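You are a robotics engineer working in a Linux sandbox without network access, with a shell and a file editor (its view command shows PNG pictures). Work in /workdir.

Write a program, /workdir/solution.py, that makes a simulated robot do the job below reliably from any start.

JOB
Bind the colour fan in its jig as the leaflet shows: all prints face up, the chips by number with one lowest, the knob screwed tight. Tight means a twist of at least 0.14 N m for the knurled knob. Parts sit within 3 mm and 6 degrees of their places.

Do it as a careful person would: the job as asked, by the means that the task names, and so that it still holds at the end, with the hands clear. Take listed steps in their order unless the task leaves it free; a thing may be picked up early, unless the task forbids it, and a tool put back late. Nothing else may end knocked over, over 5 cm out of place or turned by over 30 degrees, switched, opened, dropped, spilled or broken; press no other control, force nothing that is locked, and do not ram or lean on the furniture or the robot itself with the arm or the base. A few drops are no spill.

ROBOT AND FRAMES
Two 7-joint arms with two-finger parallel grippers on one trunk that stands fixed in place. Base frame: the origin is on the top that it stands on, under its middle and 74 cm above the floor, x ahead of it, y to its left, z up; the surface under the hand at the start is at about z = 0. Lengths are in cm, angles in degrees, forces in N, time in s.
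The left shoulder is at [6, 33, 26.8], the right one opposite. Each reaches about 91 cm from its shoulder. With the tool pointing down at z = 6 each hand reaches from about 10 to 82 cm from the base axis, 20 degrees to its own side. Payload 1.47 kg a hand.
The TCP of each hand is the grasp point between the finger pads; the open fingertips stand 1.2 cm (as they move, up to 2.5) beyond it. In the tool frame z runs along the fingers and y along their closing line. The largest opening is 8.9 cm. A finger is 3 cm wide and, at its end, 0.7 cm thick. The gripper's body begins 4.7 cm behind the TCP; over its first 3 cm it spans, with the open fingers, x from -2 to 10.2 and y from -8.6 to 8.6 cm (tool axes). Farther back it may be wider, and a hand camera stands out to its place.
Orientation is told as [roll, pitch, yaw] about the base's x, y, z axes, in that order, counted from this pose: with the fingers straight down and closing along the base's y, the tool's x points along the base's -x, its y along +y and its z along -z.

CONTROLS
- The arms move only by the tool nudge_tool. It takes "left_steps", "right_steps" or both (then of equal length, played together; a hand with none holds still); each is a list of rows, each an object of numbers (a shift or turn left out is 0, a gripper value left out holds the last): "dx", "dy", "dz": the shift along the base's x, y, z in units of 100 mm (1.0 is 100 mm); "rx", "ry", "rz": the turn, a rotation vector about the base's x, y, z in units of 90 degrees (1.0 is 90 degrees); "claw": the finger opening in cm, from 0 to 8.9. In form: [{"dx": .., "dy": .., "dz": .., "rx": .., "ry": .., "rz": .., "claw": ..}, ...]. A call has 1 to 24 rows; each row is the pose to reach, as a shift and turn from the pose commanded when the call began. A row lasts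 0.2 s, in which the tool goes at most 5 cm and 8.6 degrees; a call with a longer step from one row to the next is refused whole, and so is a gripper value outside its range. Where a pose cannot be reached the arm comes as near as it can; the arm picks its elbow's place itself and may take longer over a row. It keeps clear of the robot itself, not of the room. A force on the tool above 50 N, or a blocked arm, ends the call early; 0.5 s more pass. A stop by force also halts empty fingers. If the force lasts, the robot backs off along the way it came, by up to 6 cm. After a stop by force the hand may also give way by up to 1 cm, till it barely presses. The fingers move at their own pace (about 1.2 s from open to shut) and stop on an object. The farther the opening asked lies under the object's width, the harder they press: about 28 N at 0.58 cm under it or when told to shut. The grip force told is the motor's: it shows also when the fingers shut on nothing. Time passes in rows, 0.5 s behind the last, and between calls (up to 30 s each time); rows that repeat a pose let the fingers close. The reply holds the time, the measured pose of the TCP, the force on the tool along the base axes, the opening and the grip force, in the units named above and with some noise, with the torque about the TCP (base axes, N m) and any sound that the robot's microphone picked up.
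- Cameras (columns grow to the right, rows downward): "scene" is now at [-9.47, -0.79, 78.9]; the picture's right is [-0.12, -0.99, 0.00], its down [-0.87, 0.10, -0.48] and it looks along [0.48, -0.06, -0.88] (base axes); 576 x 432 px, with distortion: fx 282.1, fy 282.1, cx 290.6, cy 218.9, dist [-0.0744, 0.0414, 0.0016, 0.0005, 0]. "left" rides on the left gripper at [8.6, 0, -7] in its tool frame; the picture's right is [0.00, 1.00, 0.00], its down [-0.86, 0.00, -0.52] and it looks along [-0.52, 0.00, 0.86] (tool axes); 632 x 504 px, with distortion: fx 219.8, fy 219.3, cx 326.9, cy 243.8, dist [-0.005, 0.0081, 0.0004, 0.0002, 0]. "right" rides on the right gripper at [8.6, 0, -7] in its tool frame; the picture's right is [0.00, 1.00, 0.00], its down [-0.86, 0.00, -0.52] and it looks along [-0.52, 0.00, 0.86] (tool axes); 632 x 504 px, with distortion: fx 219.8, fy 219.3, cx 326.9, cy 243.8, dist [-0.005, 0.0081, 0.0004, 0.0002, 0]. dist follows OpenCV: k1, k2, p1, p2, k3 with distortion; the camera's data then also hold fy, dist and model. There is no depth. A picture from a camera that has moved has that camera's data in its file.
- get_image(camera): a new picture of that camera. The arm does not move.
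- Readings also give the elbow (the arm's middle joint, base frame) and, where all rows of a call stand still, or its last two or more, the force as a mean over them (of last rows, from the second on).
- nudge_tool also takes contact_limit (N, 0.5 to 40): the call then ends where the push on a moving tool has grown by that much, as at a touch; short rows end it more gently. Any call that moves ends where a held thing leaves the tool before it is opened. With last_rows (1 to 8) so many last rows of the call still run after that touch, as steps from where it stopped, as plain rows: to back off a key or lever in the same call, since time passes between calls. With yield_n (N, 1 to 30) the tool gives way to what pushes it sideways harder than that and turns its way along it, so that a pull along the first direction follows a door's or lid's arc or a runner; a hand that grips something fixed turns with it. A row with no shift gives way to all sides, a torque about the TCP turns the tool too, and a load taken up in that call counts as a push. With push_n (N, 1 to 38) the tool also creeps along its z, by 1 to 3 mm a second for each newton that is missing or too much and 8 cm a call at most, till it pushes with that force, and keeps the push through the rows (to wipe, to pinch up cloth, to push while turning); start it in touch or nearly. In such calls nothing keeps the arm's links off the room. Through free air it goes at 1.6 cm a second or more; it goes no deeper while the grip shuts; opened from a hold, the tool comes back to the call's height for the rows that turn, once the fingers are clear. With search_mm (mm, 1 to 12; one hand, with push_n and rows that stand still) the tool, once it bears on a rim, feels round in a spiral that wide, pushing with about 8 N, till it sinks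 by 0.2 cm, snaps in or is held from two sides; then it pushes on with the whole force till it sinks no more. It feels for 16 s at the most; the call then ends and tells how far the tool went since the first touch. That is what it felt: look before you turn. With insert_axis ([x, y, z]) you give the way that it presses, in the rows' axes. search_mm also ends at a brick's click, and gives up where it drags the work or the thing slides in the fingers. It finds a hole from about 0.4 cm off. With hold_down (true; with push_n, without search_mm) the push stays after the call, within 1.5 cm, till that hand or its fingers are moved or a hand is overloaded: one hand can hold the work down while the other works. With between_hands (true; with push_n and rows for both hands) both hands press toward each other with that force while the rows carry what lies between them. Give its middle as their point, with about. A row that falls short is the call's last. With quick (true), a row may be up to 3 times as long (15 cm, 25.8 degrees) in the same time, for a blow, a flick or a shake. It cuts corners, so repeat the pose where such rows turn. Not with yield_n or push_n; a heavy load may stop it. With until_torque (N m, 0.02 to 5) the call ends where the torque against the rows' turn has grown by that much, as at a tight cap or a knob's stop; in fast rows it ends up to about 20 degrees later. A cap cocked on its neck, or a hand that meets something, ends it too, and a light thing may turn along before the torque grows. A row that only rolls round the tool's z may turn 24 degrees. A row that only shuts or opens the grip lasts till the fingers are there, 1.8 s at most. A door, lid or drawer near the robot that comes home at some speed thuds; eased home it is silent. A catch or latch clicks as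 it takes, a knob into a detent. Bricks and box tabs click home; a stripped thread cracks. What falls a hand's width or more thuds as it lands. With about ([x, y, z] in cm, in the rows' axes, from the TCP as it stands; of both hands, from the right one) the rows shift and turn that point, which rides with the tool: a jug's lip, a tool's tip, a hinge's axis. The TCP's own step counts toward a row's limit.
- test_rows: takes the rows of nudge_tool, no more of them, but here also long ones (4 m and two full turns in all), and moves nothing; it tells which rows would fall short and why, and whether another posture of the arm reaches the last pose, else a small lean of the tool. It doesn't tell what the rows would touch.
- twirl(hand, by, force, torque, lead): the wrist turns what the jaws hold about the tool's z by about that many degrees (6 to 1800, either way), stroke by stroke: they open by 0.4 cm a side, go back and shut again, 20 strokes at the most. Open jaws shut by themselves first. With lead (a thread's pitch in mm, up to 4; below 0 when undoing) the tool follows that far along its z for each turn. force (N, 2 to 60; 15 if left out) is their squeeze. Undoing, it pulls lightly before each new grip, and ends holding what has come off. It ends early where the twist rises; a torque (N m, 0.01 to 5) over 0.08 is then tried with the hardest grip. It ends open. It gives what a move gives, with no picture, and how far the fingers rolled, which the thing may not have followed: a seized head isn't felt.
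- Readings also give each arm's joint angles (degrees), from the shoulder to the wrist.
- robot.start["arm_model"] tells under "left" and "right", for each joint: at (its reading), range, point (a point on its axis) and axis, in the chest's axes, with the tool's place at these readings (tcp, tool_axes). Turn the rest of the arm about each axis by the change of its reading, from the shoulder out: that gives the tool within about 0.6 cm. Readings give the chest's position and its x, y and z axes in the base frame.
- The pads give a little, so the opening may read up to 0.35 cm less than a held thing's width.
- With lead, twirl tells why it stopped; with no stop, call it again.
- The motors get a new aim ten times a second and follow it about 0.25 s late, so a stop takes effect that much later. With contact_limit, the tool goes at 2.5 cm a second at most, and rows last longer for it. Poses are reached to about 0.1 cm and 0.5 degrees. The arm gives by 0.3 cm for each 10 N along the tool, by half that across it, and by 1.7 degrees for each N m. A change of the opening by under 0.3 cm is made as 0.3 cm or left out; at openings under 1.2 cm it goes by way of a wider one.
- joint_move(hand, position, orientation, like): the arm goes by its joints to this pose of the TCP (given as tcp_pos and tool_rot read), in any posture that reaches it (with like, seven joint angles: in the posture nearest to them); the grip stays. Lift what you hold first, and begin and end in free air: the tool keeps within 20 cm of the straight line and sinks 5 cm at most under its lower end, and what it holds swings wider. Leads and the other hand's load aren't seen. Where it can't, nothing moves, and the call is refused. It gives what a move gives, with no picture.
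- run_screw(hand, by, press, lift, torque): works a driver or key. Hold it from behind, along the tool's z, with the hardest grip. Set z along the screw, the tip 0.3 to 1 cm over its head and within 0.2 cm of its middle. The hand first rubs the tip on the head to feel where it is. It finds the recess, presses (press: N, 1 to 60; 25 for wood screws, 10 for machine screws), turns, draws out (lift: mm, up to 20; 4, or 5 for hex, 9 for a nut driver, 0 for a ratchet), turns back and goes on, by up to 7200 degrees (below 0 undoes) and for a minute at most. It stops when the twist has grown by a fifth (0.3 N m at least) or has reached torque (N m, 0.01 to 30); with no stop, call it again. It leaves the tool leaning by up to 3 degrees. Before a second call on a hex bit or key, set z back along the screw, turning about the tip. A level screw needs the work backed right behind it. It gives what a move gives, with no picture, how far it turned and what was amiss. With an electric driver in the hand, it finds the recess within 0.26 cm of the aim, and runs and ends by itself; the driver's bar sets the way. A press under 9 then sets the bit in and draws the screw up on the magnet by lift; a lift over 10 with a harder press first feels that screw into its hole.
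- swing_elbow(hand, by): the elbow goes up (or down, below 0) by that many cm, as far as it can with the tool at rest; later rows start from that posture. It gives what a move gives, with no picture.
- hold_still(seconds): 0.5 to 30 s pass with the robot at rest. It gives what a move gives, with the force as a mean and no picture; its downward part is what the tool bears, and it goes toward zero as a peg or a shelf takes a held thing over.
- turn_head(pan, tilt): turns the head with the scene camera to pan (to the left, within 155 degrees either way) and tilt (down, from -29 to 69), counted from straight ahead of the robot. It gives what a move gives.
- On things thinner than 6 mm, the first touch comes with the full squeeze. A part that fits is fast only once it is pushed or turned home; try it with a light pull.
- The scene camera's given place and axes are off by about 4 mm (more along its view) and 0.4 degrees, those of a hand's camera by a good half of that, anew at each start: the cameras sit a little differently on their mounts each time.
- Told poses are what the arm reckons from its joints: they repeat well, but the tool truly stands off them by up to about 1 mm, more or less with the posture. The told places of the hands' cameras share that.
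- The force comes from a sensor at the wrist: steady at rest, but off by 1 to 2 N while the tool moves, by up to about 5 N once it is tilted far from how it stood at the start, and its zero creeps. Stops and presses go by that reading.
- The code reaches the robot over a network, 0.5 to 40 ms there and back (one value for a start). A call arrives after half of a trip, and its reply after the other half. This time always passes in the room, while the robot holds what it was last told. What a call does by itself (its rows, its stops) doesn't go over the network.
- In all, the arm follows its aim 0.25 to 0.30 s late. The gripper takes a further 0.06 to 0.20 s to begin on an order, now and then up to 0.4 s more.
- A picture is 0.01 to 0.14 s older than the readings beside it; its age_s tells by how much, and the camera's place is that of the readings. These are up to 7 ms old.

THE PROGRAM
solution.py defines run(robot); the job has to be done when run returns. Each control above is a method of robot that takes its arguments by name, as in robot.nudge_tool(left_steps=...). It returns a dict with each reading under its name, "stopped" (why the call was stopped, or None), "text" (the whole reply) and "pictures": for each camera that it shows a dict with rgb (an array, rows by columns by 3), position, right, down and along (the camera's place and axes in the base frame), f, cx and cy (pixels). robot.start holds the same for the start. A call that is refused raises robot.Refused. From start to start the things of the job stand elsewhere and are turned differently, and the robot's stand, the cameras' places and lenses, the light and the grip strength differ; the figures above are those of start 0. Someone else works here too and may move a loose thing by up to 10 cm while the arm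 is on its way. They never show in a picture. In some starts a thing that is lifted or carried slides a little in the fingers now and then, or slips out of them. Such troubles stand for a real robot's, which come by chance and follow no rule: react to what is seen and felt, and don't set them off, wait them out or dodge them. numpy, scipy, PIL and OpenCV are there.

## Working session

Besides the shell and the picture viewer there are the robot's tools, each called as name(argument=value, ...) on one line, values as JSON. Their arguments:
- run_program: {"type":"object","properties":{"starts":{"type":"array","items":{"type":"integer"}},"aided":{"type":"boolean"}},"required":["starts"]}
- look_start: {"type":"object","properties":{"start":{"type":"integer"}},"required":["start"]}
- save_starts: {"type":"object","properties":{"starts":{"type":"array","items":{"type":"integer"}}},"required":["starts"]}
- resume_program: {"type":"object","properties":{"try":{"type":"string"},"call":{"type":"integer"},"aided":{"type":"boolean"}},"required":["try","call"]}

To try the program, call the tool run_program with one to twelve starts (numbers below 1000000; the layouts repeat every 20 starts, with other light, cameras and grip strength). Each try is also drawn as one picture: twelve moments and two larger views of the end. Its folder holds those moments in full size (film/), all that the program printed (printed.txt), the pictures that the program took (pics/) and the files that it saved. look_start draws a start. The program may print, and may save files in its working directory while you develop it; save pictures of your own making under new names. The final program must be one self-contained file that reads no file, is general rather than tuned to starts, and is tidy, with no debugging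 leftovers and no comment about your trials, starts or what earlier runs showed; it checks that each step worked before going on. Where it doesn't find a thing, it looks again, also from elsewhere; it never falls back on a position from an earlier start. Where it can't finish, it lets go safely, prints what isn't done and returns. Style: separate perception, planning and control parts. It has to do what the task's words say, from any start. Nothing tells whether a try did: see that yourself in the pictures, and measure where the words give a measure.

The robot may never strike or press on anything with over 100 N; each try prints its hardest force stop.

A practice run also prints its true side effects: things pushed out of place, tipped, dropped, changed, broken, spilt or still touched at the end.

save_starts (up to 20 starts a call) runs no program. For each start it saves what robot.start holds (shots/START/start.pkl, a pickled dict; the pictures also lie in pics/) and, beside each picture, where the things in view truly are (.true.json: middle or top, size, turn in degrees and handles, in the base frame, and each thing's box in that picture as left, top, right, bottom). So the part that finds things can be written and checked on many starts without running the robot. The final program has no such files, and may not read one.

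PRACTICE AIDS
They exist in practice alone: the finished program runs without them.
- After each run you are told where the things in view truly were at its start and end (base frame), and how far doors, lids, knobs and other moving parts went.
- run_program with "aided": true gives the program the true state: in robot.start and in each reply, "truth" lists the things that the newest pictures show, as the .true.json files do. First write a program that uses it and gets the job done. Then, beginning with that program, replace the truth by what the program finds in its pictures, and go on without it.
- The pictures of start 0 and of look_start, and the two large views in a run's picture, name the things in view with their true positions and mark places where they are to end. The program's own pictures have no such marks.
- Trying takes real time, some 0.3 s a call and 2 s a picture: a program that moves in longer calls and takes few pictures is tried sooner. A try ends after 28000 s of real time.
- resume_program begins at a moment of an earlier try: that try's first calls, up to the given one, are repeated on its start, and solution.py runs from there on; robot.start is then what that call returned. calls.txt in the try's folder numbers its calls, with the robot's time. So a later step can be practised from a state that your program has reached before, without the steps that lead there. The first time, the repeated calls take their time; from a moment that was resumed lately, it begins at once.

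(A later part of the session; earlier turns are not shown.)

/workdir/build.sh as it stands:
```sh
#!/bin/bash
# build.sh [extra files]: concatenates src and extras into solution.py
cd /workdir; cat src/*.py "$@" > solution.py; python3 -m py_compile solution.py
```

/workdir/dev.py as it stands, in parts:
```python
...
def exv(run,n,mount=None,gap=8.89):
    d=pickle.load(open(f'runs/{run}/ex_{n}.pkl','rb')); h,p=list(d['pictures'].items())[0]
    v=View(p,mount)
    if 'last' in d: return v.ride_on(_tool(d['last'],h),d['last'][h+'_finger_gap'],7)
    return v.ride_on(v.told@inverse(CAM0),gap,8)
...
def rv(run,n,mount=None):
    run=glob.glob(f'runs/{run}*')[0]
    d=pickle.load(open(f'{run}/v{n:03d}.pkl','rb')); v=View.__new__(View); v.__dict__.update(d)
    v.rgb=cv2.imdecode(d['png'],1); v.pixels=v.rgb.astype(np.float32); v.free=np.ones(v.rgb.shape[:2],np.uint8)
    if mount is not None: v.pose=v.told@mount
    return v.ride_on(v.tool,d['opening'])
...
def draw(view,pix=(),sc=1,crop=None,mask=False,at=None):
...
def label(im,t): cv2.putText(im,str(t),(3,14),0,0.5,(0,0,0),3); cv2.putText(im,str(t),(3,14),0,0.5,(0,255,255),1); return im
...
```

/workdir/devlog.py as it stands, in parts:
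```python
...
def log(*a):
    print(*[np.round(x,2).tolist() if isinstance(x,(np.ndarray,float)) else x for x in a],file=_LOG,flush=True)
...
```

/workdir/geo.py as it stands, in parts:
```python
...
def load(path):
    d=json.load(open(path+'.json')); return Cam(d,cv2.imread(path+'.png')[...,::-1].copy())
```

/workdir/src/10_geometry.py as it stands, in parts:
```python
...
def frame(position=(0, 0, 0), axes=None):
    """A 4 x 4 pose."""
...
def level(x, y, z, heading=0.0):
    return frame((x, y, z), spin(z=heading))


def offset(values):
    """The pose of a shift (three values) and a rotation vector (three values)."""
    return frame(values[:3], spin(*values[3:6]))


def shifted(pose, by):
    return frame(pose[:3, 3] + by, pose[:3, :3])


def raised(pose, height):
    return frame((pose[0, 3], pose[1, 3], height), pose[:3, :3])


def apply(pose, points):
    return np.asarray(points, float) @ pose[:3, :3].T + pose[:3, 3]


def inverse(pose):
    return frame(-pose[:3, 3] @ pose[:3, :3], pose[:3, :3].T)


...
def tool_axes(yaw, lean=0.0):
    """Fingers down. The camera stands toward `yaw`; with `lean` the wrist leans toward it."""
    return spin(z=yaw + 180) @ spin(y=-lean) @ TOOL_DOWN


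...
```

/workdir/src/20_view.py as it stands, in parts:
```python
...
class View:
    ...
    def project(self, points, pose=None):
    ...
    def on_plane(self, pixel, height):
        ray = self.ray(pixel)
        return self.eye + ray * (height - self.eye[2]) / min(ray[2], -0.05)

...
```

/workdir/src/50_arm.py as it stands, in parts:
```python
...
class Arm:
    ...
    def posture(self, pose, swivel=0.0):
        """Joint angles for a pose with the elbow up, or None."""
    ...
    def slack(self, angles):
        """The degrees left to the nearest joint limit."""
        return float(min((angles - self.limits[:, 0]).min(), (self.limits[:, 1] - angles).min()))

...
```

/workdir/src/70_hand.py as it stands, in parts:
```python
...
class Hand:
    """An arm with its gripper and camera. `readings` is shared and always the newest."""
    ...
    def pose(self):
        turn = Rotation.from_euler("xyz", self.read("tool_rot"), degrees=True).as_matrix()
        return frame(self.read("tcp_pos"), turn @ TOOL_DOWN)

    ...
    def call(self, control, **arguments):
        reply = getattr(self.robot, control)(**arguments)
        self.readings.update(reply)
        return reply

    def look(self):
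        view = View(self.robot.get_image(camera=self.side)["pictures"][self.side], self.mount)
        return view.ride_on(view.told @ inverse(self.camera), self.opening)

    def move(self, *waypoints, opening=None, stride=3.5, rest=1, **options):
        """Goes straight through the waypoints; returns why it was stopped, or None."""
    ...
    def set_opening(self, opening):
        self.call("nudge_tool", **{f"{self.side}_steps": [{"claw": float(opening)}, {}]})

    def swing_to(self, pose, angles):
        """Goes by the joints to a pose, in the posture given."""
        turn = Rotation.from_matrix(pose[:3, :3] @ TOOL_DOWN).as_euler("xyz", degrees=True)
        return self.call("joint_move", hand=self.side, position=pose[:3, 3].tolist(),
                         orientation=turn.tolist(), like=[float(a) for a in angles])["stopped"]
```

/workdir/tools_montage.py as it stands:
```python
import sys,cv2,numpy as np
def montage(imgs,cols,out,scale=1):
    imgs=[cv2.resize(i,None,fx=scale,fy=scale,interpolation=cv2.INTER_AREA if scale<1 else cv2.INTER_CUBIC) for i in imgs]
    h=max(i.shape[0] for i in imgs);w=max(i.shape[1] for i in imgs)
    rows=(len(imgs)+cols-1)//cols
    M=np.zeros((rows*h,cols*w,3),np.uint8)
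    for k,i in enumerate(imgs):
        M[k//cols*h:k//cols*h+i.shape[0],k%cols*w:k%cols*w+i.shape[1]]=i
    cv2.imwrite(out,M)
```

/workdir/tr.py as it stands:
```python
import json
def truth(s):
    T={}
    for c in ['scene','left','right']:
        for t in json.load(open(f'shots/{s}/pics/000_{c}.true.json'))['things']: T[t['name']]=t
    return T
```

View /workdir/v/a.png

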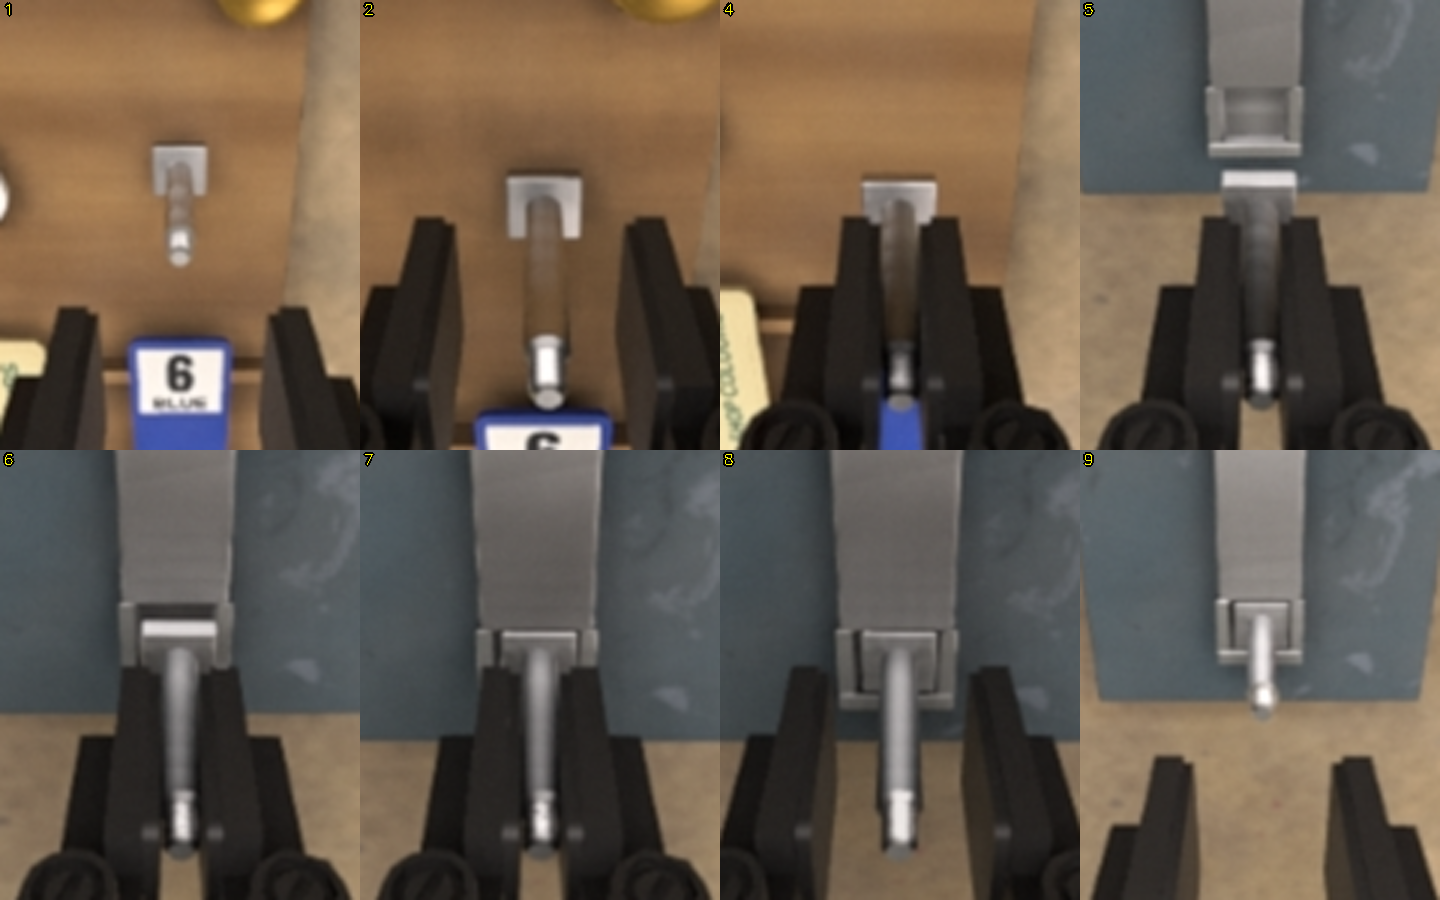

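```bash
cd /workdir && python3 - <<'E'
from dev import *
M=offset([-0.156, 0.119, -0.297,-0.187, 0.006, 0.099])
for v in (rv('009',1,M),rv('009',2,M),exv('004_start0','p0',M),exv('004_start0','p1',M),exv('004_start0','p2',M)):
    hsv=cv2.cvtColor(v.rgb,cv2.COLOR_RGB2HSV); m=((hsv[...,0]>15)&(hsv[...,0]<30)&(hsv[...,1]>185)&(hsv[...,2]>50)).astype(np.uint8)
    n,l,st,c=cv2.connectedComponentsWithStats(m)
    print([(v.on_plane(c[k],2.0).round(2),st[k,4]) for k in range(1,n) if st[k,4]>100])
E
cat >> devlog.py <<'E'
def resumed(robot,s):
    rd=_pk.load(open(f'/workdir/shots/{s}/start.pkl','rb')); L,R=Hand(robot,'left',rd),Hand(robot,'right',rd)
    log('start keys',list(robot.start.keys())); R.call('hold_still',seconds=0.5)
    return L,R
E
cat > expB.py <<'E'
import json
def run(robot):
    L,R=resumed(robot,0)
    T={}
    for c in ['scene','left','right']:
        for t in json.load(open(f'/workdir/shots/0/pics/000_{c}.true.json'))['things']: T[t['name']]=t
    J=level(30.94,-6.04,0,-0.25)
    names=['back cover']+[n+' chip' for n in 'red orange yellow green teal blue purple pink brown grey silver white'.split()]+['title cover']
    top=2.0; last=R
    for n in names:
        t=T[n]; C=level(*t['centre'][:2],2.0,t['yaw']+90); h=L if C[1,3]>J[1,3] else R
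        if h is not last:
            p=frame((33,J[1,3]+(26 if last is L else -26),14),tool_axes(0)); last.swing_to(p,last.arm.posture(p)); last=h
        for lean in (0,12,20):
            dip=0.15+lean*0.012
            ax=tool_axes(0,lean); G=frame(np.array([0.5,0,-dip+1.5*np.sin(np.radians(lean))])-2.47*ax[:,2],ax)
            q=h.arm.posture(raised(C@G,10)); q2=h.arm.posture(C@G)
            if q is not None and h.arm.slack(q)>8 and h.arm.slack(q2)>8: break
        log('=====',n,h.side,lean)
        h.set_opening(5.0)
        h.swing_to(raised(C@G,10),q); h.look('over '+n)
        h.move(shifted(C@G,(0,0,0.7))); h.move(C@G,stride=0.2,contact_limit=4); h.look('at')
        h.set_opening(3.2); G=inverse(C)@h.pose
        h.move(raised(C,7.7)@G); h.look('lifted')
        goal=J@level(-0.25,0,top)
        h.move(raised(goal,7.7)@G); h.move(raised(goal,7.3)@G); h.look('over post')
        h.move(shifted(goal,(0,0,dip+0.1))@G,stride=0.3,contact_limit=3); h.look('down')
        log('chip bottom',(h.pose@inverse(G))[2,3],'stack',top)
        h.set_opening(5.0)
        h.move(raised(h.pose,11)); h.look('after')
        top+=t['size'][2] if 'cover' in n else 0.24
E
./build.sh devlog.py expB.py
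```

```text
[(array([ 42.77, -25.38,   2.  ]), np.int32(3425)), (array([34.66, -7.13,  2.  ]), np.int32(584))]
[(array([ 43.92, -25.15,   2.  ]), np.int32(6353)), (array([ 47.62, -39.84,   2.  ]), np.int32(116))]
[(array([ 38.21, -26.68,   2.  ]), np.int32(229)), (array([ 38.64, -24.67,   2.  ]), np.int32(1464)), (array([ 45.96, -26.87,   2.  ]), np.int32(106)), (array([ 45.83, -40.17,   2.  ]), np.int32(129))]
[(array([ 41.69, -25.57,   2.  ]), np.int32(10678)), (array([ 45.9 , -40.06,   2.  ]), np.int32(150)), (array([ 47.57, -40.72,   2.  ]), np.int32(164))]
[(array([ 40.71, -25.4 ,   2.  ]), np.int32(2491)), (array([34.72, -3.87,  2.  ]), np.int32(915))]
```

resume_program(try="runs/009_start0", call=59)

```text
start 0: the program ran to its end; ended at 347 s after 251 calls; force stops 0; side effects: none; picture: runs/010_start0/film.png
truly, at the start (base frame, cm): binding post middle [40.9, -38.5, 3.9], turned -88.0 degrees; back cover middle [40.2, 28.4, 2.2], turned -87.0 degrees; red chip middle [28.7, -25.8, 2.1], turned -88.0 degrees; orange chip middle [26.7, 14.5, 2.1], turned -87.0 degrees; yellow chip middle [42.9, -25.2, 2.1], turned -88.0 degrees; green chip middle [41.3, 8.7, 2.1], turned -87.0 degrees; teal chip middle [26.0, 27.7, 2.1], turned -87.0 degrees; blue chip middle [29.2, -39.0, 2.1], turned -88.0 degrees; purple chip middle [40.5, 21.8, 2.1], turned -87.0 degrees; pink chip middle [28.4, -19.2, 2.1], turned -88.0 degrees; brown chip middle [27.1, 7.9, 2.1], turned -87.0 degrees; grey chip middle [42.6, -18.6, 2.1], turned -88.0 degrees; silver chip middle [26.4, 21.1, 2.1], turned -87.0 degrees; white chip middle [40.9, 15.3, 2.1], turned -87.0 degrees; title cover middle [29.0, -32.4, 2.2], turned -88.0 degrees; nylon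 washer middle [40.2, -32.1, 2.1], turned -88.0 degrees
truly, at the end (base frame, cm): binding post middle [26.7, -6.0, 4.2], turned -90.0 degrees; red chip middle [30.7, -6.0, 2.4], turned -90.0 degrees; orange chip middle [30.6, -6.0, 2.6], turned -90.0 degrees; yellow chip middle [30.6, -6.0, 2.9], turned -90.0 degrees; green chip middle [30.6, -6.0, 3.1], turned -90.0 degrees; teal chip middle [30.7, -6.0, 3.4], turned -90.0 degrees; blue chip middle [30.7, -6.0, 3.6], turned -90.0 degrees; purple chip middle [30.7, -6.0, 3.8], turned -90.0 degrees; pink chip middle [30.7, -6.1, 4.1], turned -90.0 degrees; brown chip middle [30.6, -6.0, 4.3], turned -90.0 degrees; grey chip middle [30.7, -6.1, 4.6], turned -90.0 degrees; silver chip middle [30.7, -6.1, 4.8], turned -90.0 degrees; white chip middle [30.7, -6.0, 5.1], turned -90.0 degrees; title cover middle [30.6, -6.0, 5.3], turned -90.0 degrees; nylon washer middle [40.2, -32.1, 2.1], turned -88.0 degrees; knurled knob middle [46.7, -40.4, 1.9], turned -52.0 degrees
```

```bash
cd /workdir && head -42 runs/010_start0/log.txt | cut -c1-220; grep -E "=====|chip bottom|STOP" runs/010_start0/log.txt | cut -c1-200; tail -3 runs/010_start0/calls.txt; tail -12 runs/010_start0/log.txt | cut -c1-200
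```

```text
start keys ['stopped', 'text', 'clock', 'left_tcp_pos', 'left_tool_rot', 'left_force', 'left_wrist_torque', 'left_finger_gap', 'left_finger_force', 'left_joint angles', 'left_elbow', 'right_tcp_pos', 'right_tool_rot', 'r
  #1 r hold_ {'seconds': 0.5} t 79.4 26.66 -5.98 13.0 | 0.0 0.0 179.7 F -0.2 -0.3 -0.3 Tz 0.01 gap 2.5 0.1 q 18 -20 35 151 16 46 41   
  #2 r joint  t 81.1 32.98 -32.09 13.98 | -0.2 0.0 180.0 F -0.1 0.2 -0.2 Tz 0.0 gap 2.5 0.1 q 2 -34 0 163 0 52 2   
===== back cover left 0
  #3 l nudge  t 82.9 31.97 25.99 18.01 | 0.0 -0.1 179.8 F -0.1 0.2 -0.4 Tz 0.0 gap 4.99 0.1 q 15 -39 0 158 0 60 15   
  #4 l joint  t 84.2 40.68 28.43 9.98 | 0.0 -0.1 -177.0 F -0.1 -0.1 -0.3 Tz 0.0 gap 4.99 0.0 q 8 -10 0 152 0 39 10   
  #5 look left v001 over back cover
  #6 l nudge  t 85.5 40.72 28.42 5.04 | -0.1 0.1 -177.0 F -0.1 0.0 0.3 Tz 0.01 gap 4.99 0.0 q 8 -2 0 154 0 28 11   
  #7 l nudge {'contact_limit': 4} t 87.1 40.63 28.43 4.32 | -0.1 0.1 -177.0 F -0.1 0.0 -0.2 Tz 0.0 gap 4.99 0.0 q 8 0 0 154 0 27 11   
  #8 look left v002 at
  #9 l nudge  t 89.1 40.64 28.43 4.33 | -0.1 0.1 -177.0 F -0.1 0.1 -0.1 Tz 0.0 gap 3.59 18.0 q 8 0 0 154 0 26 11   
  #10 l nudge  t 90.3 40.69 28.41 10.0 | 0.0 0.1 -177.0 F -0.1 0.2 -0.1 Tz -0.01 gap 3.59 18.0 q 8 -10 0 152 0 39 11   
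  #11 look left v003 lifted
  #12 l nudge  t 93.3 31.11 -6.06 10.02 | 0.0 -0.2 179.9 F -0.1 -0.1 -0.1 Tz 0.0 gap 3.59 18.0 q 31 11 27 128 -7 43 62   
  #13 l nudge  t 94.3 31.13 -5.95 9.65 | 0.1 0.3 179.5 F -0.1 -0.1 -0.2 Tz 0.0 gap 3.59 18.2 q 31 11 26 129 -8 42 62   
  #14 look left v004 over post
  #15 l nudge {'contact_limit': 3} t 98.6 31.17 -6.04 4.56 | -0.5 -0.1 180.0 F 0.2 0.2 -0.4 Tz 0.0 gap 3.59 17.9 q 33 18 24 129 -13 35 67   
  #16 look left v005 down
chip bottom 2.23 stack 2.0
  #17 l nudge  t 100.0 31.17 -6.04 4.56 | -0.5 -0.1 180.0 F 0.0 0.1 -0.3 Tz 0.01 gap 4.99 0.0 q 33 18 24 129 -13 35 67   
  #18 l nudge  t 101.2 31.13 -6.1 11.07 | -0.3 0.1 180.0 F -0.1 -0.2 -0.2 Tz 0.0 gap 4.99 0.0 q 31 10 27 127 -6 44 62   
  #19 look left v006 after
  #20 l joint  t 102.8 32.98 20.0 14.02 | 0.1 -0.1 179.8 F -0.1 -0.1 -0.2 Tz 0.0 gap 4.99 0.1 q 25 -27 1 158 1 49 25   
===== red chip right 12
  #21 r nudge  t 104.4 33.05 -31.99 13.99 | -0.1 0.0 -180.0 F 0.0 0.1 -0.3 Tz 0.01 gap 4.95 0.0 q 2 -34 0 163 0 52 2   
  #22 r joint  t 105.4 29.7 -25.7 9.98 | 0.1 -11.8 -178.1 F 0.8 -0.6 -0.4 Tz -0.02 gap 4.95 0.1 q 15 -23 0 160 3 54 11   
  #23 look right v007 over red chip
  #24 r nudge  t 106.7 29.68 -25.87 5.13 | -0.2 -12.2 -178.0 F 0.6 -0.3 -0.2 Tz -0.01 gap 4.95 0.1 q 15 -13 0 163 4 42 9   
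  #25 r nudge {'contact_limit': 4} t 108.2 29.77 -25.75 4.42 | -0.2 -12.1 -178.0 F 0.8 -0.4 -0.4 Tz 0.0 gap 4.95 0.0 q 15 -11 0 163 4 40 9   
  #26 look right v008 at
  #27 r nudge  t 109.7 29.77 -25.75 4.43 | -0.2 -12.1 -178.0 F 0.7 -0.6 -0.3 Tz 0.0 gap 3.59 18.6 q 15 -12 0 163 5 40 9   
  #28 r nudge  t 110.9 29.71 -25.7 10.14 | 0.2 -12.1 -178.0 F 0.3 -0.3 -0.3 Tz -0.02 gap 3.59 18.0 q 14 -23 1 160 3 54 11   
  #29 look right v009 lifted
  #30 r nudge  t 112.9 31.77 -6.05 10.1 | -0.2 -12.3 179.9 F 0.5 -0.3 -0.4 Tz -0.01 gap 3.59 18.6 q 26 0 16 139 11 51 35   
  #31 r nudge  t 113.9 31.77 -6.05 9.76 | -0.1 -11.8 179.8 F 0.6 -0.3 -0.3 Tz -0.01 gap 3.59 18.7 q 26 0 16 139 11 50 35   
  #32 look right v010 over post
  #33 r nudge {'contact_limit': 3} t 118.0 31.79 -5.99 5.1 | -0.2 -12.1 179.8 F 0.7 -0.2 -0.2 Tz -0.01 gap 3.59 18.0 q 27 7 16 141 10 42 35   
  #34 look right v011 down
chip bottom 2.67 stack 2.3
  #35 r nudge  t 119.4 31.82 -6.0 5.11 | -0.2 -12.3 179.8 F 0.7 -0.4 -0.3 Tz 0.0 gap 4.99 0.1 q 26 7 16 141 10 42 35   
  #36 r nudge  t 120.6 31.75 -5.97 10.98 | -0.2 -12.2 179.8 F 0.6 -0.4 -0.2 Tz -0.02 gap 4.99 0.1 q 26 -1 16 138 11 52 35   
  #37 look right v012 after
===== back cover left 0
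chip bottom 2.23 stack 2.0
===== red chip right 12
chip bottom 2.67 stack 2.3
===== orange chip left 0
chip bottom 2.78 stack 2.54
===== yellow chip right 0
chip bottom 3.06 stack 2.78
===== green chip left 0
chip bottom 3.27 stack 3.02
===== teal chip left 12
chip bottom 3.63 stack 3.26
===== blue chip right 12
chip bottom 3.88 stack 3.5
===== purple chip left 0
chip bottom 3.98 stack 3.74
===== pink chip right 0
chip bottom 4.2 stack 3.98
===== brown chip left 0
chip bottom 4.43 stack 4.22
===== grey chip right 0
chip bottom 4.72 stack 4.46
===== silver chip left 12
chip bottom 5.05 stack 4.7
===== white chip left 0
chip bottom 5.2 stack 4.94
===== title cover right 12
chip bottom 5.54 stack 5.18
308 346.1 s nudge_tool
309 347.0 s nudge_tool
310 347.1 s get_image
  #241 r nudge  t 337.8 30.03 -32.34 4.45 | -0.4 -12.1 -177.7 F 0.4 -0.6 0.0 Tz -0.02 gap 3.59 18.5 q 2 -13 -1 164 0 41 -1   
  #242 r nudge  t 339.0 30.08 -32.34 10.11 | -0.4 -12.1 -177.7 F 0.4 -0.7 -0.6 Tz -0.01 gap 3.59 18.5 q 2 -24 -1 161 0 55 -1   
  #243 look right v081 lifted
  #244 r nudge  t 341.6 31.73 -5.97 10.19 | -0.1 -12.0 179.9 F 0.5 -0.8 -0.3 Tz -0.01 gap 3.59 18.4 q 20 0 22 139 11 51 35   
  #245 r nudge  t 342.6 31.71 -6.1 9.77 | -0.6 -11.9 180.0 F 0.5 -0.7 -0.4 Tz -0.01 gap 3.59 18.4 q 20 0 22 140 11 50 34   
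  #246 look right v082 over post
  #247 r nudge {'contact_limit': 3} t 344.6 31.69 -6.03 7.99 | -0.6 -11.9 180.0 F 0.5 -0.7 -0.4 Tz -0.01 gap 3.59 17.9 q 20 2 22 140 10 46 35   
  #248 look right v083 down
chip bottom 5.54 stack 5.18
  #249 r nudge  t 346.1 31.71 -5.92 8.02 | -0.1 -12.0 179.9 F 0.5 -0.5 -0.5 Tz -0.01 gap 4.99 0.0 q 21 3 22 140 10 47 36   
  #250 r nudge  t 347.0 31.67 -6.03 11.02 | -0.5 -12.1 179.9 F 0.5 -0.5 -0.6 Tz -0.02 gap 4.99 0.1 q 20 -2 22 139 12 52 34   
  #251 look right v084 after
```

```bash
cd /workdir && python3 - <<'E'
from dev import *
ims=[label(draw(rv('010',n),(),1.25,(140,170),at=(327,210)),n) for n in (2,3,4,5,6,33,34,35,36,82,83,84)]
montage(ims,4,'v/a.png')
E
```

```text
(no output)
```

View /workdir/v/a.png

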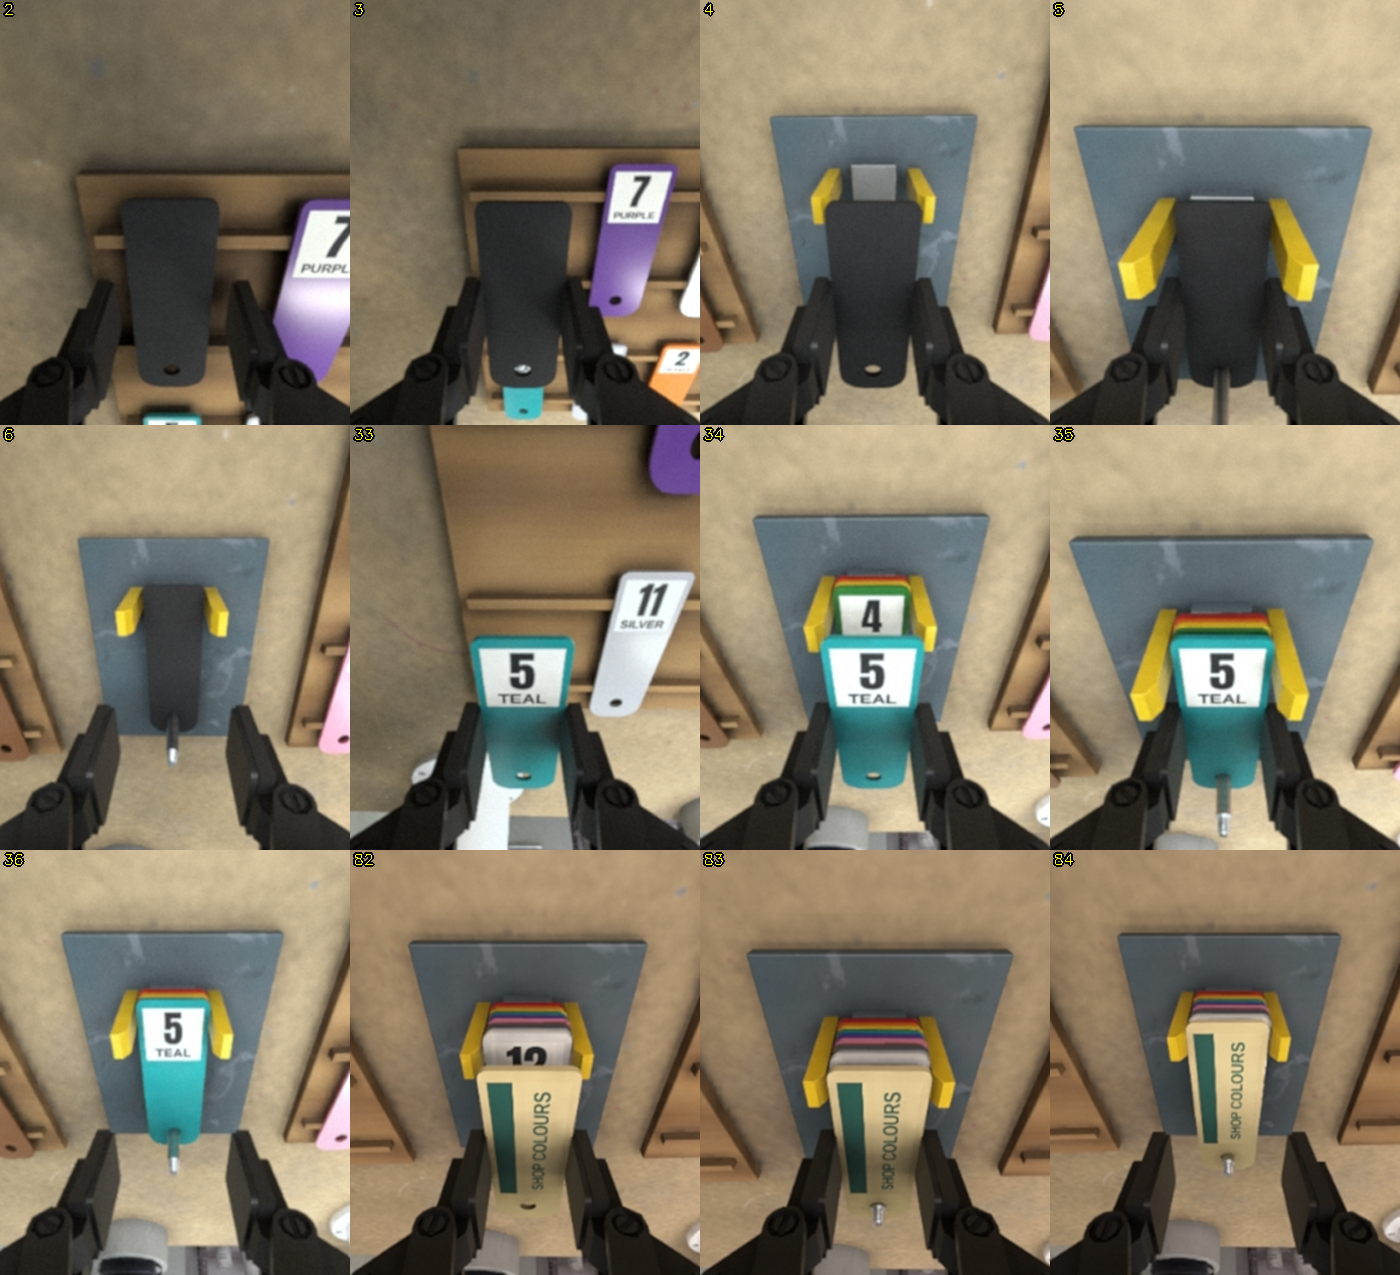

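```bash
cd /workdir
cat > expC.py <<'E'
def run(robot):
    L,R=resumed(robot,0); h=R
    J=level(30.94,-6.04,0,-0.25); post=apply(J,(-4.25,0,0))
    h.set_opening(3.6)
    g=frame((40.2,-32.1,9),tool_axes(2)); h.swing_to(g,h.arm.posture(g)); h.look('over washer')
    h.move(raised(g,5)); h.move(raised(g,1.8+2.53),stride=0.2,contact_limit=4); h.look('at')
    h.set_opening(1.8); h.move(raised(g,10.2)); h.look('lifted')
    t=frame((post[0],post[1],10.2),tool_axes(0)); h.move(t); h.move(raised(t,9.8)); h.look('over post')
    h.move(raised(t,5.48+2.5),stride=0.2,contact_limit=3); h.look('down'); h.set_opening(3.6); h.move(raised(t,12)); h.look('after')
    h.set_opening(4.2)
    g=frame((46.7,-40.4,9),tool_axes(0)); h.swing_to(g,h.arm.posture(g)); h.look('over knob')
    h.move(raised(g,6)); h.move(raised(g,1.5+2.53),stride=0.2,contact_limit=4); h.look('at')
    h.set_opening(1.9); h.move(raised(g,11)); h.look('lifted')
    h.move(raised(t,11)); h.move(raised(t,10.3)); h.look('over post')
    h.move(raised(t,8.4),stride=0.1,contact_limit=3); h.look('down')
    log('knob bottom',h.pose[2,3]-2.83)
    for k in range(2):
        rows=[dict(rz=-(i+1)*10/90) for i in range(12)]
        r=h.call('nudge_tool',right_steps=rows,push_n=4); h.look('turned')
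        log('knob bottom',h.pose[2,3]-2.83)
        if k==0:
            z=h.pose; h.set_opening(3.4); h.move(frame(z[:3,3],tool_axes(0))); h.set_opening(1.9)
E
./build.sh devlog.py expC.py
```

```text
(no output)
```

resume_program(try="runs/010_start0", call=309)

```text
start 0: the program ran to its end; ended at 401 s after 39 calls; force stops 0; side effects: cf knob is still touched; picture: runs/011_start0/film.png
truly, at the start (base frame, cm): binding post middle [40.9, -38.5, 3.9], turned -88.0 degrees; back cover middle [40.2, 28.4, 2.2], turned -87.0 degrees; red chip middle [28.7, -25.8, 2.1], turned -88.0 degrees; orange chip middle [26.7, 14.5, 2.1], turned -87.0 degrees; yellow chip middle [42.9, -25.2, 2.1], turned -88.0 degrees; green chip middle [41.3, 8.7, 2.1], turned -87.0 degrees; teal chip middle [26.0, 27.7, 2.1], turned -87.0 degrees; blue chip middle [29.2, -39.0, 2.1], turned -88.0 degrees; purple chip middle [40.5, 21.8, 2.1], turned -87.0 degrees; pink chip middle [28.4, -19.2, 2.1], turned -88.0 degrees; brown chip middle [27.1, 7.9, 2.1], turned -87.0 degrees; grey chip middle [42.6, -18.6, 2.1], turned -88.0 degrees; silver chip middle [26.4, 21.1, 2.1], turned -87.0 degrees; white chip middle [40.9, 15.3, 2.1], turned -87.0 degrees; title cover middle [29.0, -32.4, 2.2], turned -88.0 degrees; nylon washer middle [40.2, -32.1, 2.1], turned -88.0 degrees
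truly, at the end (base frame, cm): binding post middle [26.7, -6.0, 4.2], turned -95.0 degrees; back cover middle [30.6, -6.0, 2.1], turned -90.0 degrees; red chip middle [30.8, -6.0, 2.4], turned -90.0 degrees; orange chip middle [30.7, -6.0, 2.6], turned -90.0 degrees; yellow chip middle [30.7, -6.0, 2.9], turned -90.0 degrees; green chip middle [30.6, -6.0, 3.1], turned -90.0 degrees; teal chip middle [30.7, -6.0, 3.4], turned -90.0 degrees; blue chip middle [30.7, -6.0, 3.6], turned -90.0 degrees; purple chip middle [30.8, -6.0, 3.8], turned -90.0 degrees; pink chip middle [30.8, -6.1, 4.1], turned -90.0 degrees; brown chip middle [30.7, -6.0, 4.3], turned -90.0 degrees; grey chip middle [30.7, -6.0, 4.6], turned -90.0 degrees; silver chip middle [30.7, -6.0, 4.8], turned -90.0 degrees; white chip middle [30.7, -6.0, 5.1], turned -90.0 degrees; title cover middle [30.7, -5.9, 5.3], turned -89.0 degrees; nylon washer middle [26.7, -6.0, 5.7], turned -89.0 degrees
```

```bash
cd /workdir && cat runs/011_start0/log.txt | cut -c1-320 | tail -n +2; tail -3 runs/011_start0/calls.txt; python3 - <<'E'
from dev import *
ims=[]
for n in range(1,14):
    if n in(12,): continue
    v=rv('011',n); c=v.project([apply(v.tool,(0,0,2.3 if n not in(1,6,7) else 6))])[0]
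    ims.append(label(draw(v,(),2.5,(60,60),at=c),n))
montage(ims,4,'v/a.png')
E
```

```text
  #1 r hold_ {'seconds': 0.5} t 348.1 31.68 -6.02 11.02 | -0.4 -12.2 180.0 F 0.6 -0.6 -0.5 Tz -0.02 gap 4.99 0.1 q 20 -2 22 139 12 52 34   
  #2 r nudge  t 349.4 31.69 -6.02 11.01 | -0.4 -12.2 180.0 F 0.5 -0.6 -0.5 Tz -0.02 gap 3.59 0.1 q 20 -2 22 139 12 52 34   
  #3 r joint  t 351.7 40.2 -32.03 9.03 | -0.2 0.0 -178.2 F 0.0 -0.1 -0.1 Tz 0.01 gap 3.59 0.1 q 1 -10 0 154 0 37 -1   
  #4 look right v001 over washer
  #5 r nudge  t 353.8 40.16 -32.13 4.97 | 0.3 0.0 -177.7 F -0.2 0.1 -0.1 Tz 0.01 gap 3.59 0.1 q 1 -3 1 155 -1 28 0   
  #6 r nudge {'contact_limit': 4} t 355.4 40.22 -32.18 4.29 | -0.2 0.1 -178.2 F -0.3 -0.2 -0.2 Tz 0.01 gap 3.59 0.1 q 1 -2 0 155 0 26 -1   
  #7 look right v002 at
  #8 r nudge  t 357.1 40.22 -32.19 4.29 | -0.2 0.1 -178.2 F -0.4 -0.4 0.0 Tz 0.01 gap 2.18 17.8 q 1 -2 0 155 0 26 -1   
  #9 r nudge  t 358.2 40.23 -32.08 10.26 | 0.3 -0.1 -177.7 F -0.3 -0.1 0.1 Tz 0.0 gap 2.18 17.7 q 1 -12 1 153 0 39 0   
  #10 look right v003 lifted
  #11 r nudge  t 360.9 26.66 -5.96 10.14 | -0.2 0.1 179.9 F -0.2 -0.4 -0.1 Tz 0.0 gap 2.18 17.9 q 22 -14 31 153 12 40 44   
  #12 r nudge  t 361.9 26.65 -6.08 9.8 | -0.2 0.1 179.9 F -0.1 -0.4 -0.2 Tz -0.01 gap 2.18 18.0 q 22 -14 32 154 12 39 44   
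  #13 look right v004 over post
  #14 r nudge {'contact_limit': 3} t 364.7 26.76 -6.03 8.02 | 0.3 -0.4 179.9 F -0.3 -0.1 0.1 Tz 0.01 gap 2.18 18.0 q 21 -10 32 154 10 36 45   
  #15 look right v005 down
  #16 r nudge  t 366.6 26.76 -6.03 8.02 | 0.3 -0.4 179.9 F -0.2 -0.3 0.0 Tz 0.01 gap 3.59 0.0 q 21 -10 32 154 10 36 45   
  #17 r nudge  t 367.8 26.67 -6.02 11.97 | -0.1 0.0 179.9 F -0.2 -0.6 -0.1 Tz 0.01 gap 3.59 0.1 q 23 -18 30 152 13 44 43   
  #18 look right v006 after
  #19 r nudge  t 369.0 26.68 -6.02 11.96 | -0.1 0.0 179.9 F -0.2 -0.5 -0.2 Tz 0.02 gap 4.21 0.1 q 23 -18 30 152 13 44 43   
  #20 r joint  t 371.6 46.72 -40.31 9.06 | 0.1 0.0 -180.0 F -0.3 -0.2 -0.1 Tz 0.02 gap 4.21 0.0 q -6 2 -4 139 0 38 -10   
  #21 look right v007 over knob
  #22 r nudge  t 373.5 46.64 -40.53 5.97 | 0.0 0.0 -180.0 F -0.1 -0.3 0.0 Tz 0.0 gap 4.21 0.1 q -7 7 -4 140 1 33 -11   
  #23 r nudge {'contact_limit': 4} t 376.3 46.78 -40.33 4.02 | 0.0 0.0 -180.0 F -0.1 -0.2 0.0 Tz 0.0 gap 4.21 0.0 q -6 10 -4 141 1 29 -11   
  #24 look right v008 at
  #25 r nudge  t 378.5 46.79 -40.34 4.03 | 0.1 0.0 -180.0 F -0.1 -0.1 0.2 Tz 0.0 gap 2.42 16.6 q -6 10 -4 141 1 29 -11   
  #26 r nudge  t 379.7 46.67 -40.42 10.96 | 0.1 0.0 -180.0 F 0.0 0.0 -0.7 Tz 0.01 gap 2.42 17.0 q -6 0 -4 138 0 42 -10   
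  #27 look right v009 lifted
  #28 r nudge  t 382.9 26.66 -6.0 11.01 | -0.3 -0.3 -179.9 F -0.2 -0.1 -0.6 Tz 0.02 gap 2.42 16.7 q 18 -17 36 153 15 42 41   
  #29 r nudge  t 383.9 26.72 -6.04 10.34 | -0.3 0.2 -180.0 F -0.1 -0.1 -0.3 Tz 0.01 gap 2.42 16.9 q 17 -16 36 153 15 40 42   
  #30 look right v010 over post
  #31 r nudge {'contact_limit': 3} t 386.6 26.69 -6.04 9.49 | 0.2 0.2 -180.0 F -0.1 -0.1 0.3 Tz 0.01 gap 2.42 16.4 q 17 -14 37 154 13 39 43 STOP stopped in row 11 (right hand): TOUCH 
  #32 look right v011 down
knob bottom 6.66
  #33 r nudge {'push_n': 4} t 389.7 26.73 -6.03 9.44 | 0.1 0.1 59.9 F -1.3 -0.4 3.8 Tz 0.02 gap 2.42 17.3 q -2 -19 57 153 25 41 154   
  #34 look right v012 turned
knob bottom 6.61
  #35 r nudge  t 391.6 26.72 -6.04 9.44 | 0.1 0.0 59.8 F -0.1 -0.1 -0.1 Tz 0.0 gap 3.43 0.1 q -2 -19 57 153 25 41 154   
  #36 r nudge  t 395.5 26.73 -6.02 9.33 | 0.1 0.3 -179.9 F -0.3 0.1 -0.1 Tz 0.01 gap 3.43 0.0 q 18 -14 36 154 13 38 43   
  #37 r nudge  t 398.1 26.74 -6.02 9.33 | 0.1 0.3 -179.9 F -0.2 0.1 0.0 Tz 0.01 gap 2.38 16.8 q 18 -14 36 154 13 38 43   
  #38 r nudge {'push_n': 4} t 401.1 26.77 -6.0 9.28 | 0.2 0.3 59.9 F -0.6 0.4 2.9 Tz 0.03 gap 2.38 17.3 q -1 -18 56 153 23 40 155   
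  #39 look right v013 turned
knob bottom 6.45
346 398.1 s nudge_tool
347 401.1 s nudge_tool
348 401.1 s get_image
```

View /workdir/v/a.png

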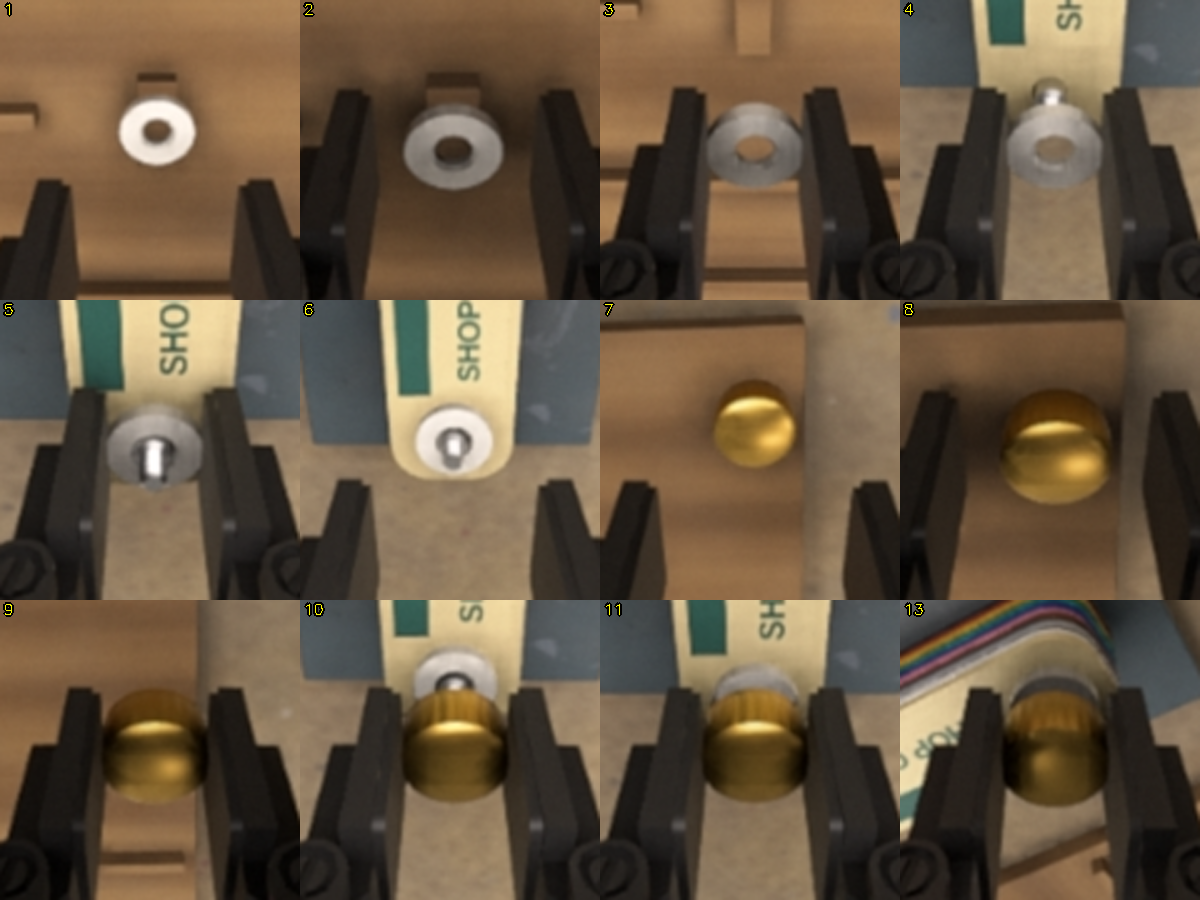

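```bash
cd /workdir && cat > expD.py <<'E'
def run(robot):
    L,R=resumed(robot,0); h=R
    def tell():
        r=robot.get_image(camera='right')
        log([ (t['name'],t['centre'],t['yaw'],t.get('foot_top_z'),t['size'],t['tilt']) for t in r.get('truth',[]) if t['name'] in('knurled knob','binding post','nylon washer')])
    tell()
    for k in range(8):
        r=h.call('twirl',hand='right',by=360,torque=0.2,lead=1.2,force=15)
        log({k:v for k,v in r.items() if not k.startswith(('left','right','chest','head','text','truth'))})
        tell(); h.look()
        if k==0: log(r['text'])
    h.move(raised(h.pose,13)); tell(); h.look()
E
./build.sh devlog.py expD.py
```

```text
(no output)
```

resume_program(try="runs/011_start0", call=347, aided=true)

```text
start 0: the program ran to its end; ended at 592 s after 29 calls; force stops 0; side effects: none; picture: runs/012_start0/film.png
truly, at the start (base frame, cm): binding post middle [40.9, -38.5, 3.9], turned -88.0 degrees; back cover middle [40.2, 28.4, 2.2], turned -87.0 degrees; red chip middle [28.7, -25.8, 2.1], turned -88.0 degrees; orange chip middle [26.7, 14.5, 2.1], turned -87.0 degrees; yellow chip middle [42.9, -25.2, 2.1], turned -88.0 degrees; green chip middle [41.3, 8.7, 2.1], turned -87.0 degrees; teal chip middle [26.0, 27.7, 2.1], turned -87.0 degrees; blue chip middle [29.2, -39.0, 2.1], turned -88.0 degrees; purple chip middle [40.5, 21.8, 2.1], turned -87.0 degrees; pink chip middle [28.4, -19.2, 2.1], turned -88.0 degrees; brown chip middle [27.1, 7.9, 2.1], turned -87.0 degrees; grey chip middle [42.6, -18.6, 2.1], turned -88.0 degrees; silver chip middle [26.4, 21.1, 2.1], turned -87.0 degrees; white chip middle [40.9, 15.3, 2.1], turned -87.0 degrees; title cover middle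 [29.0, -32.4, 2.2], turned -88.0 degrees; nylon washer middle [40.2, -32.1, 2.1], turned -88.0 degrees
truly, at the end (base frame, cm): binding post middle [26.7, -6.0, 4.2], turned -92.0 degrees; back cover middle [30.7, -6.0, 2.1], turned -90.0 degrees; red chip middle [30.8, -6.0, 2.4], turned -90.0 degrees; orange chip middle [30.7, -6.0, 2.6], turned -90.0 degrees; yellow chip middle [30.7, -6.0, 2.9], turned -90.0 degrees; green chip middle [30.7, -6.0, 3.1], turned -90.0 degrees; teal chip middle [30.7, -6.0, 3.4], turned -90.0 degrees; blue chip middle [30.7, -6.0, 3.6], turned -90.0 degrees; purple chip middle [30.8, -6.0, 3.8], turned -90.0 degrees; pink chip middle [30.8, -6.0, 4.1], turned -90.0 degrees; brown chip middle [30.7, -6.0, 4.3], turned -90.0 degrees; grey chip middle [30.8, -6.0, 4.6], turned -90.0 degrees; silver chip middle [30.7, -6.0, 4.8], turned -90.0 degrees; white chip middle [30.8, -6.0, 5.1], turned -90.0 degrees; title cover middle [30.7, -6.0, 5.3], turned -89.0 degrees; nylon washer middle [26.7, -6.0, 5.7], turned -88.0 degrees
```

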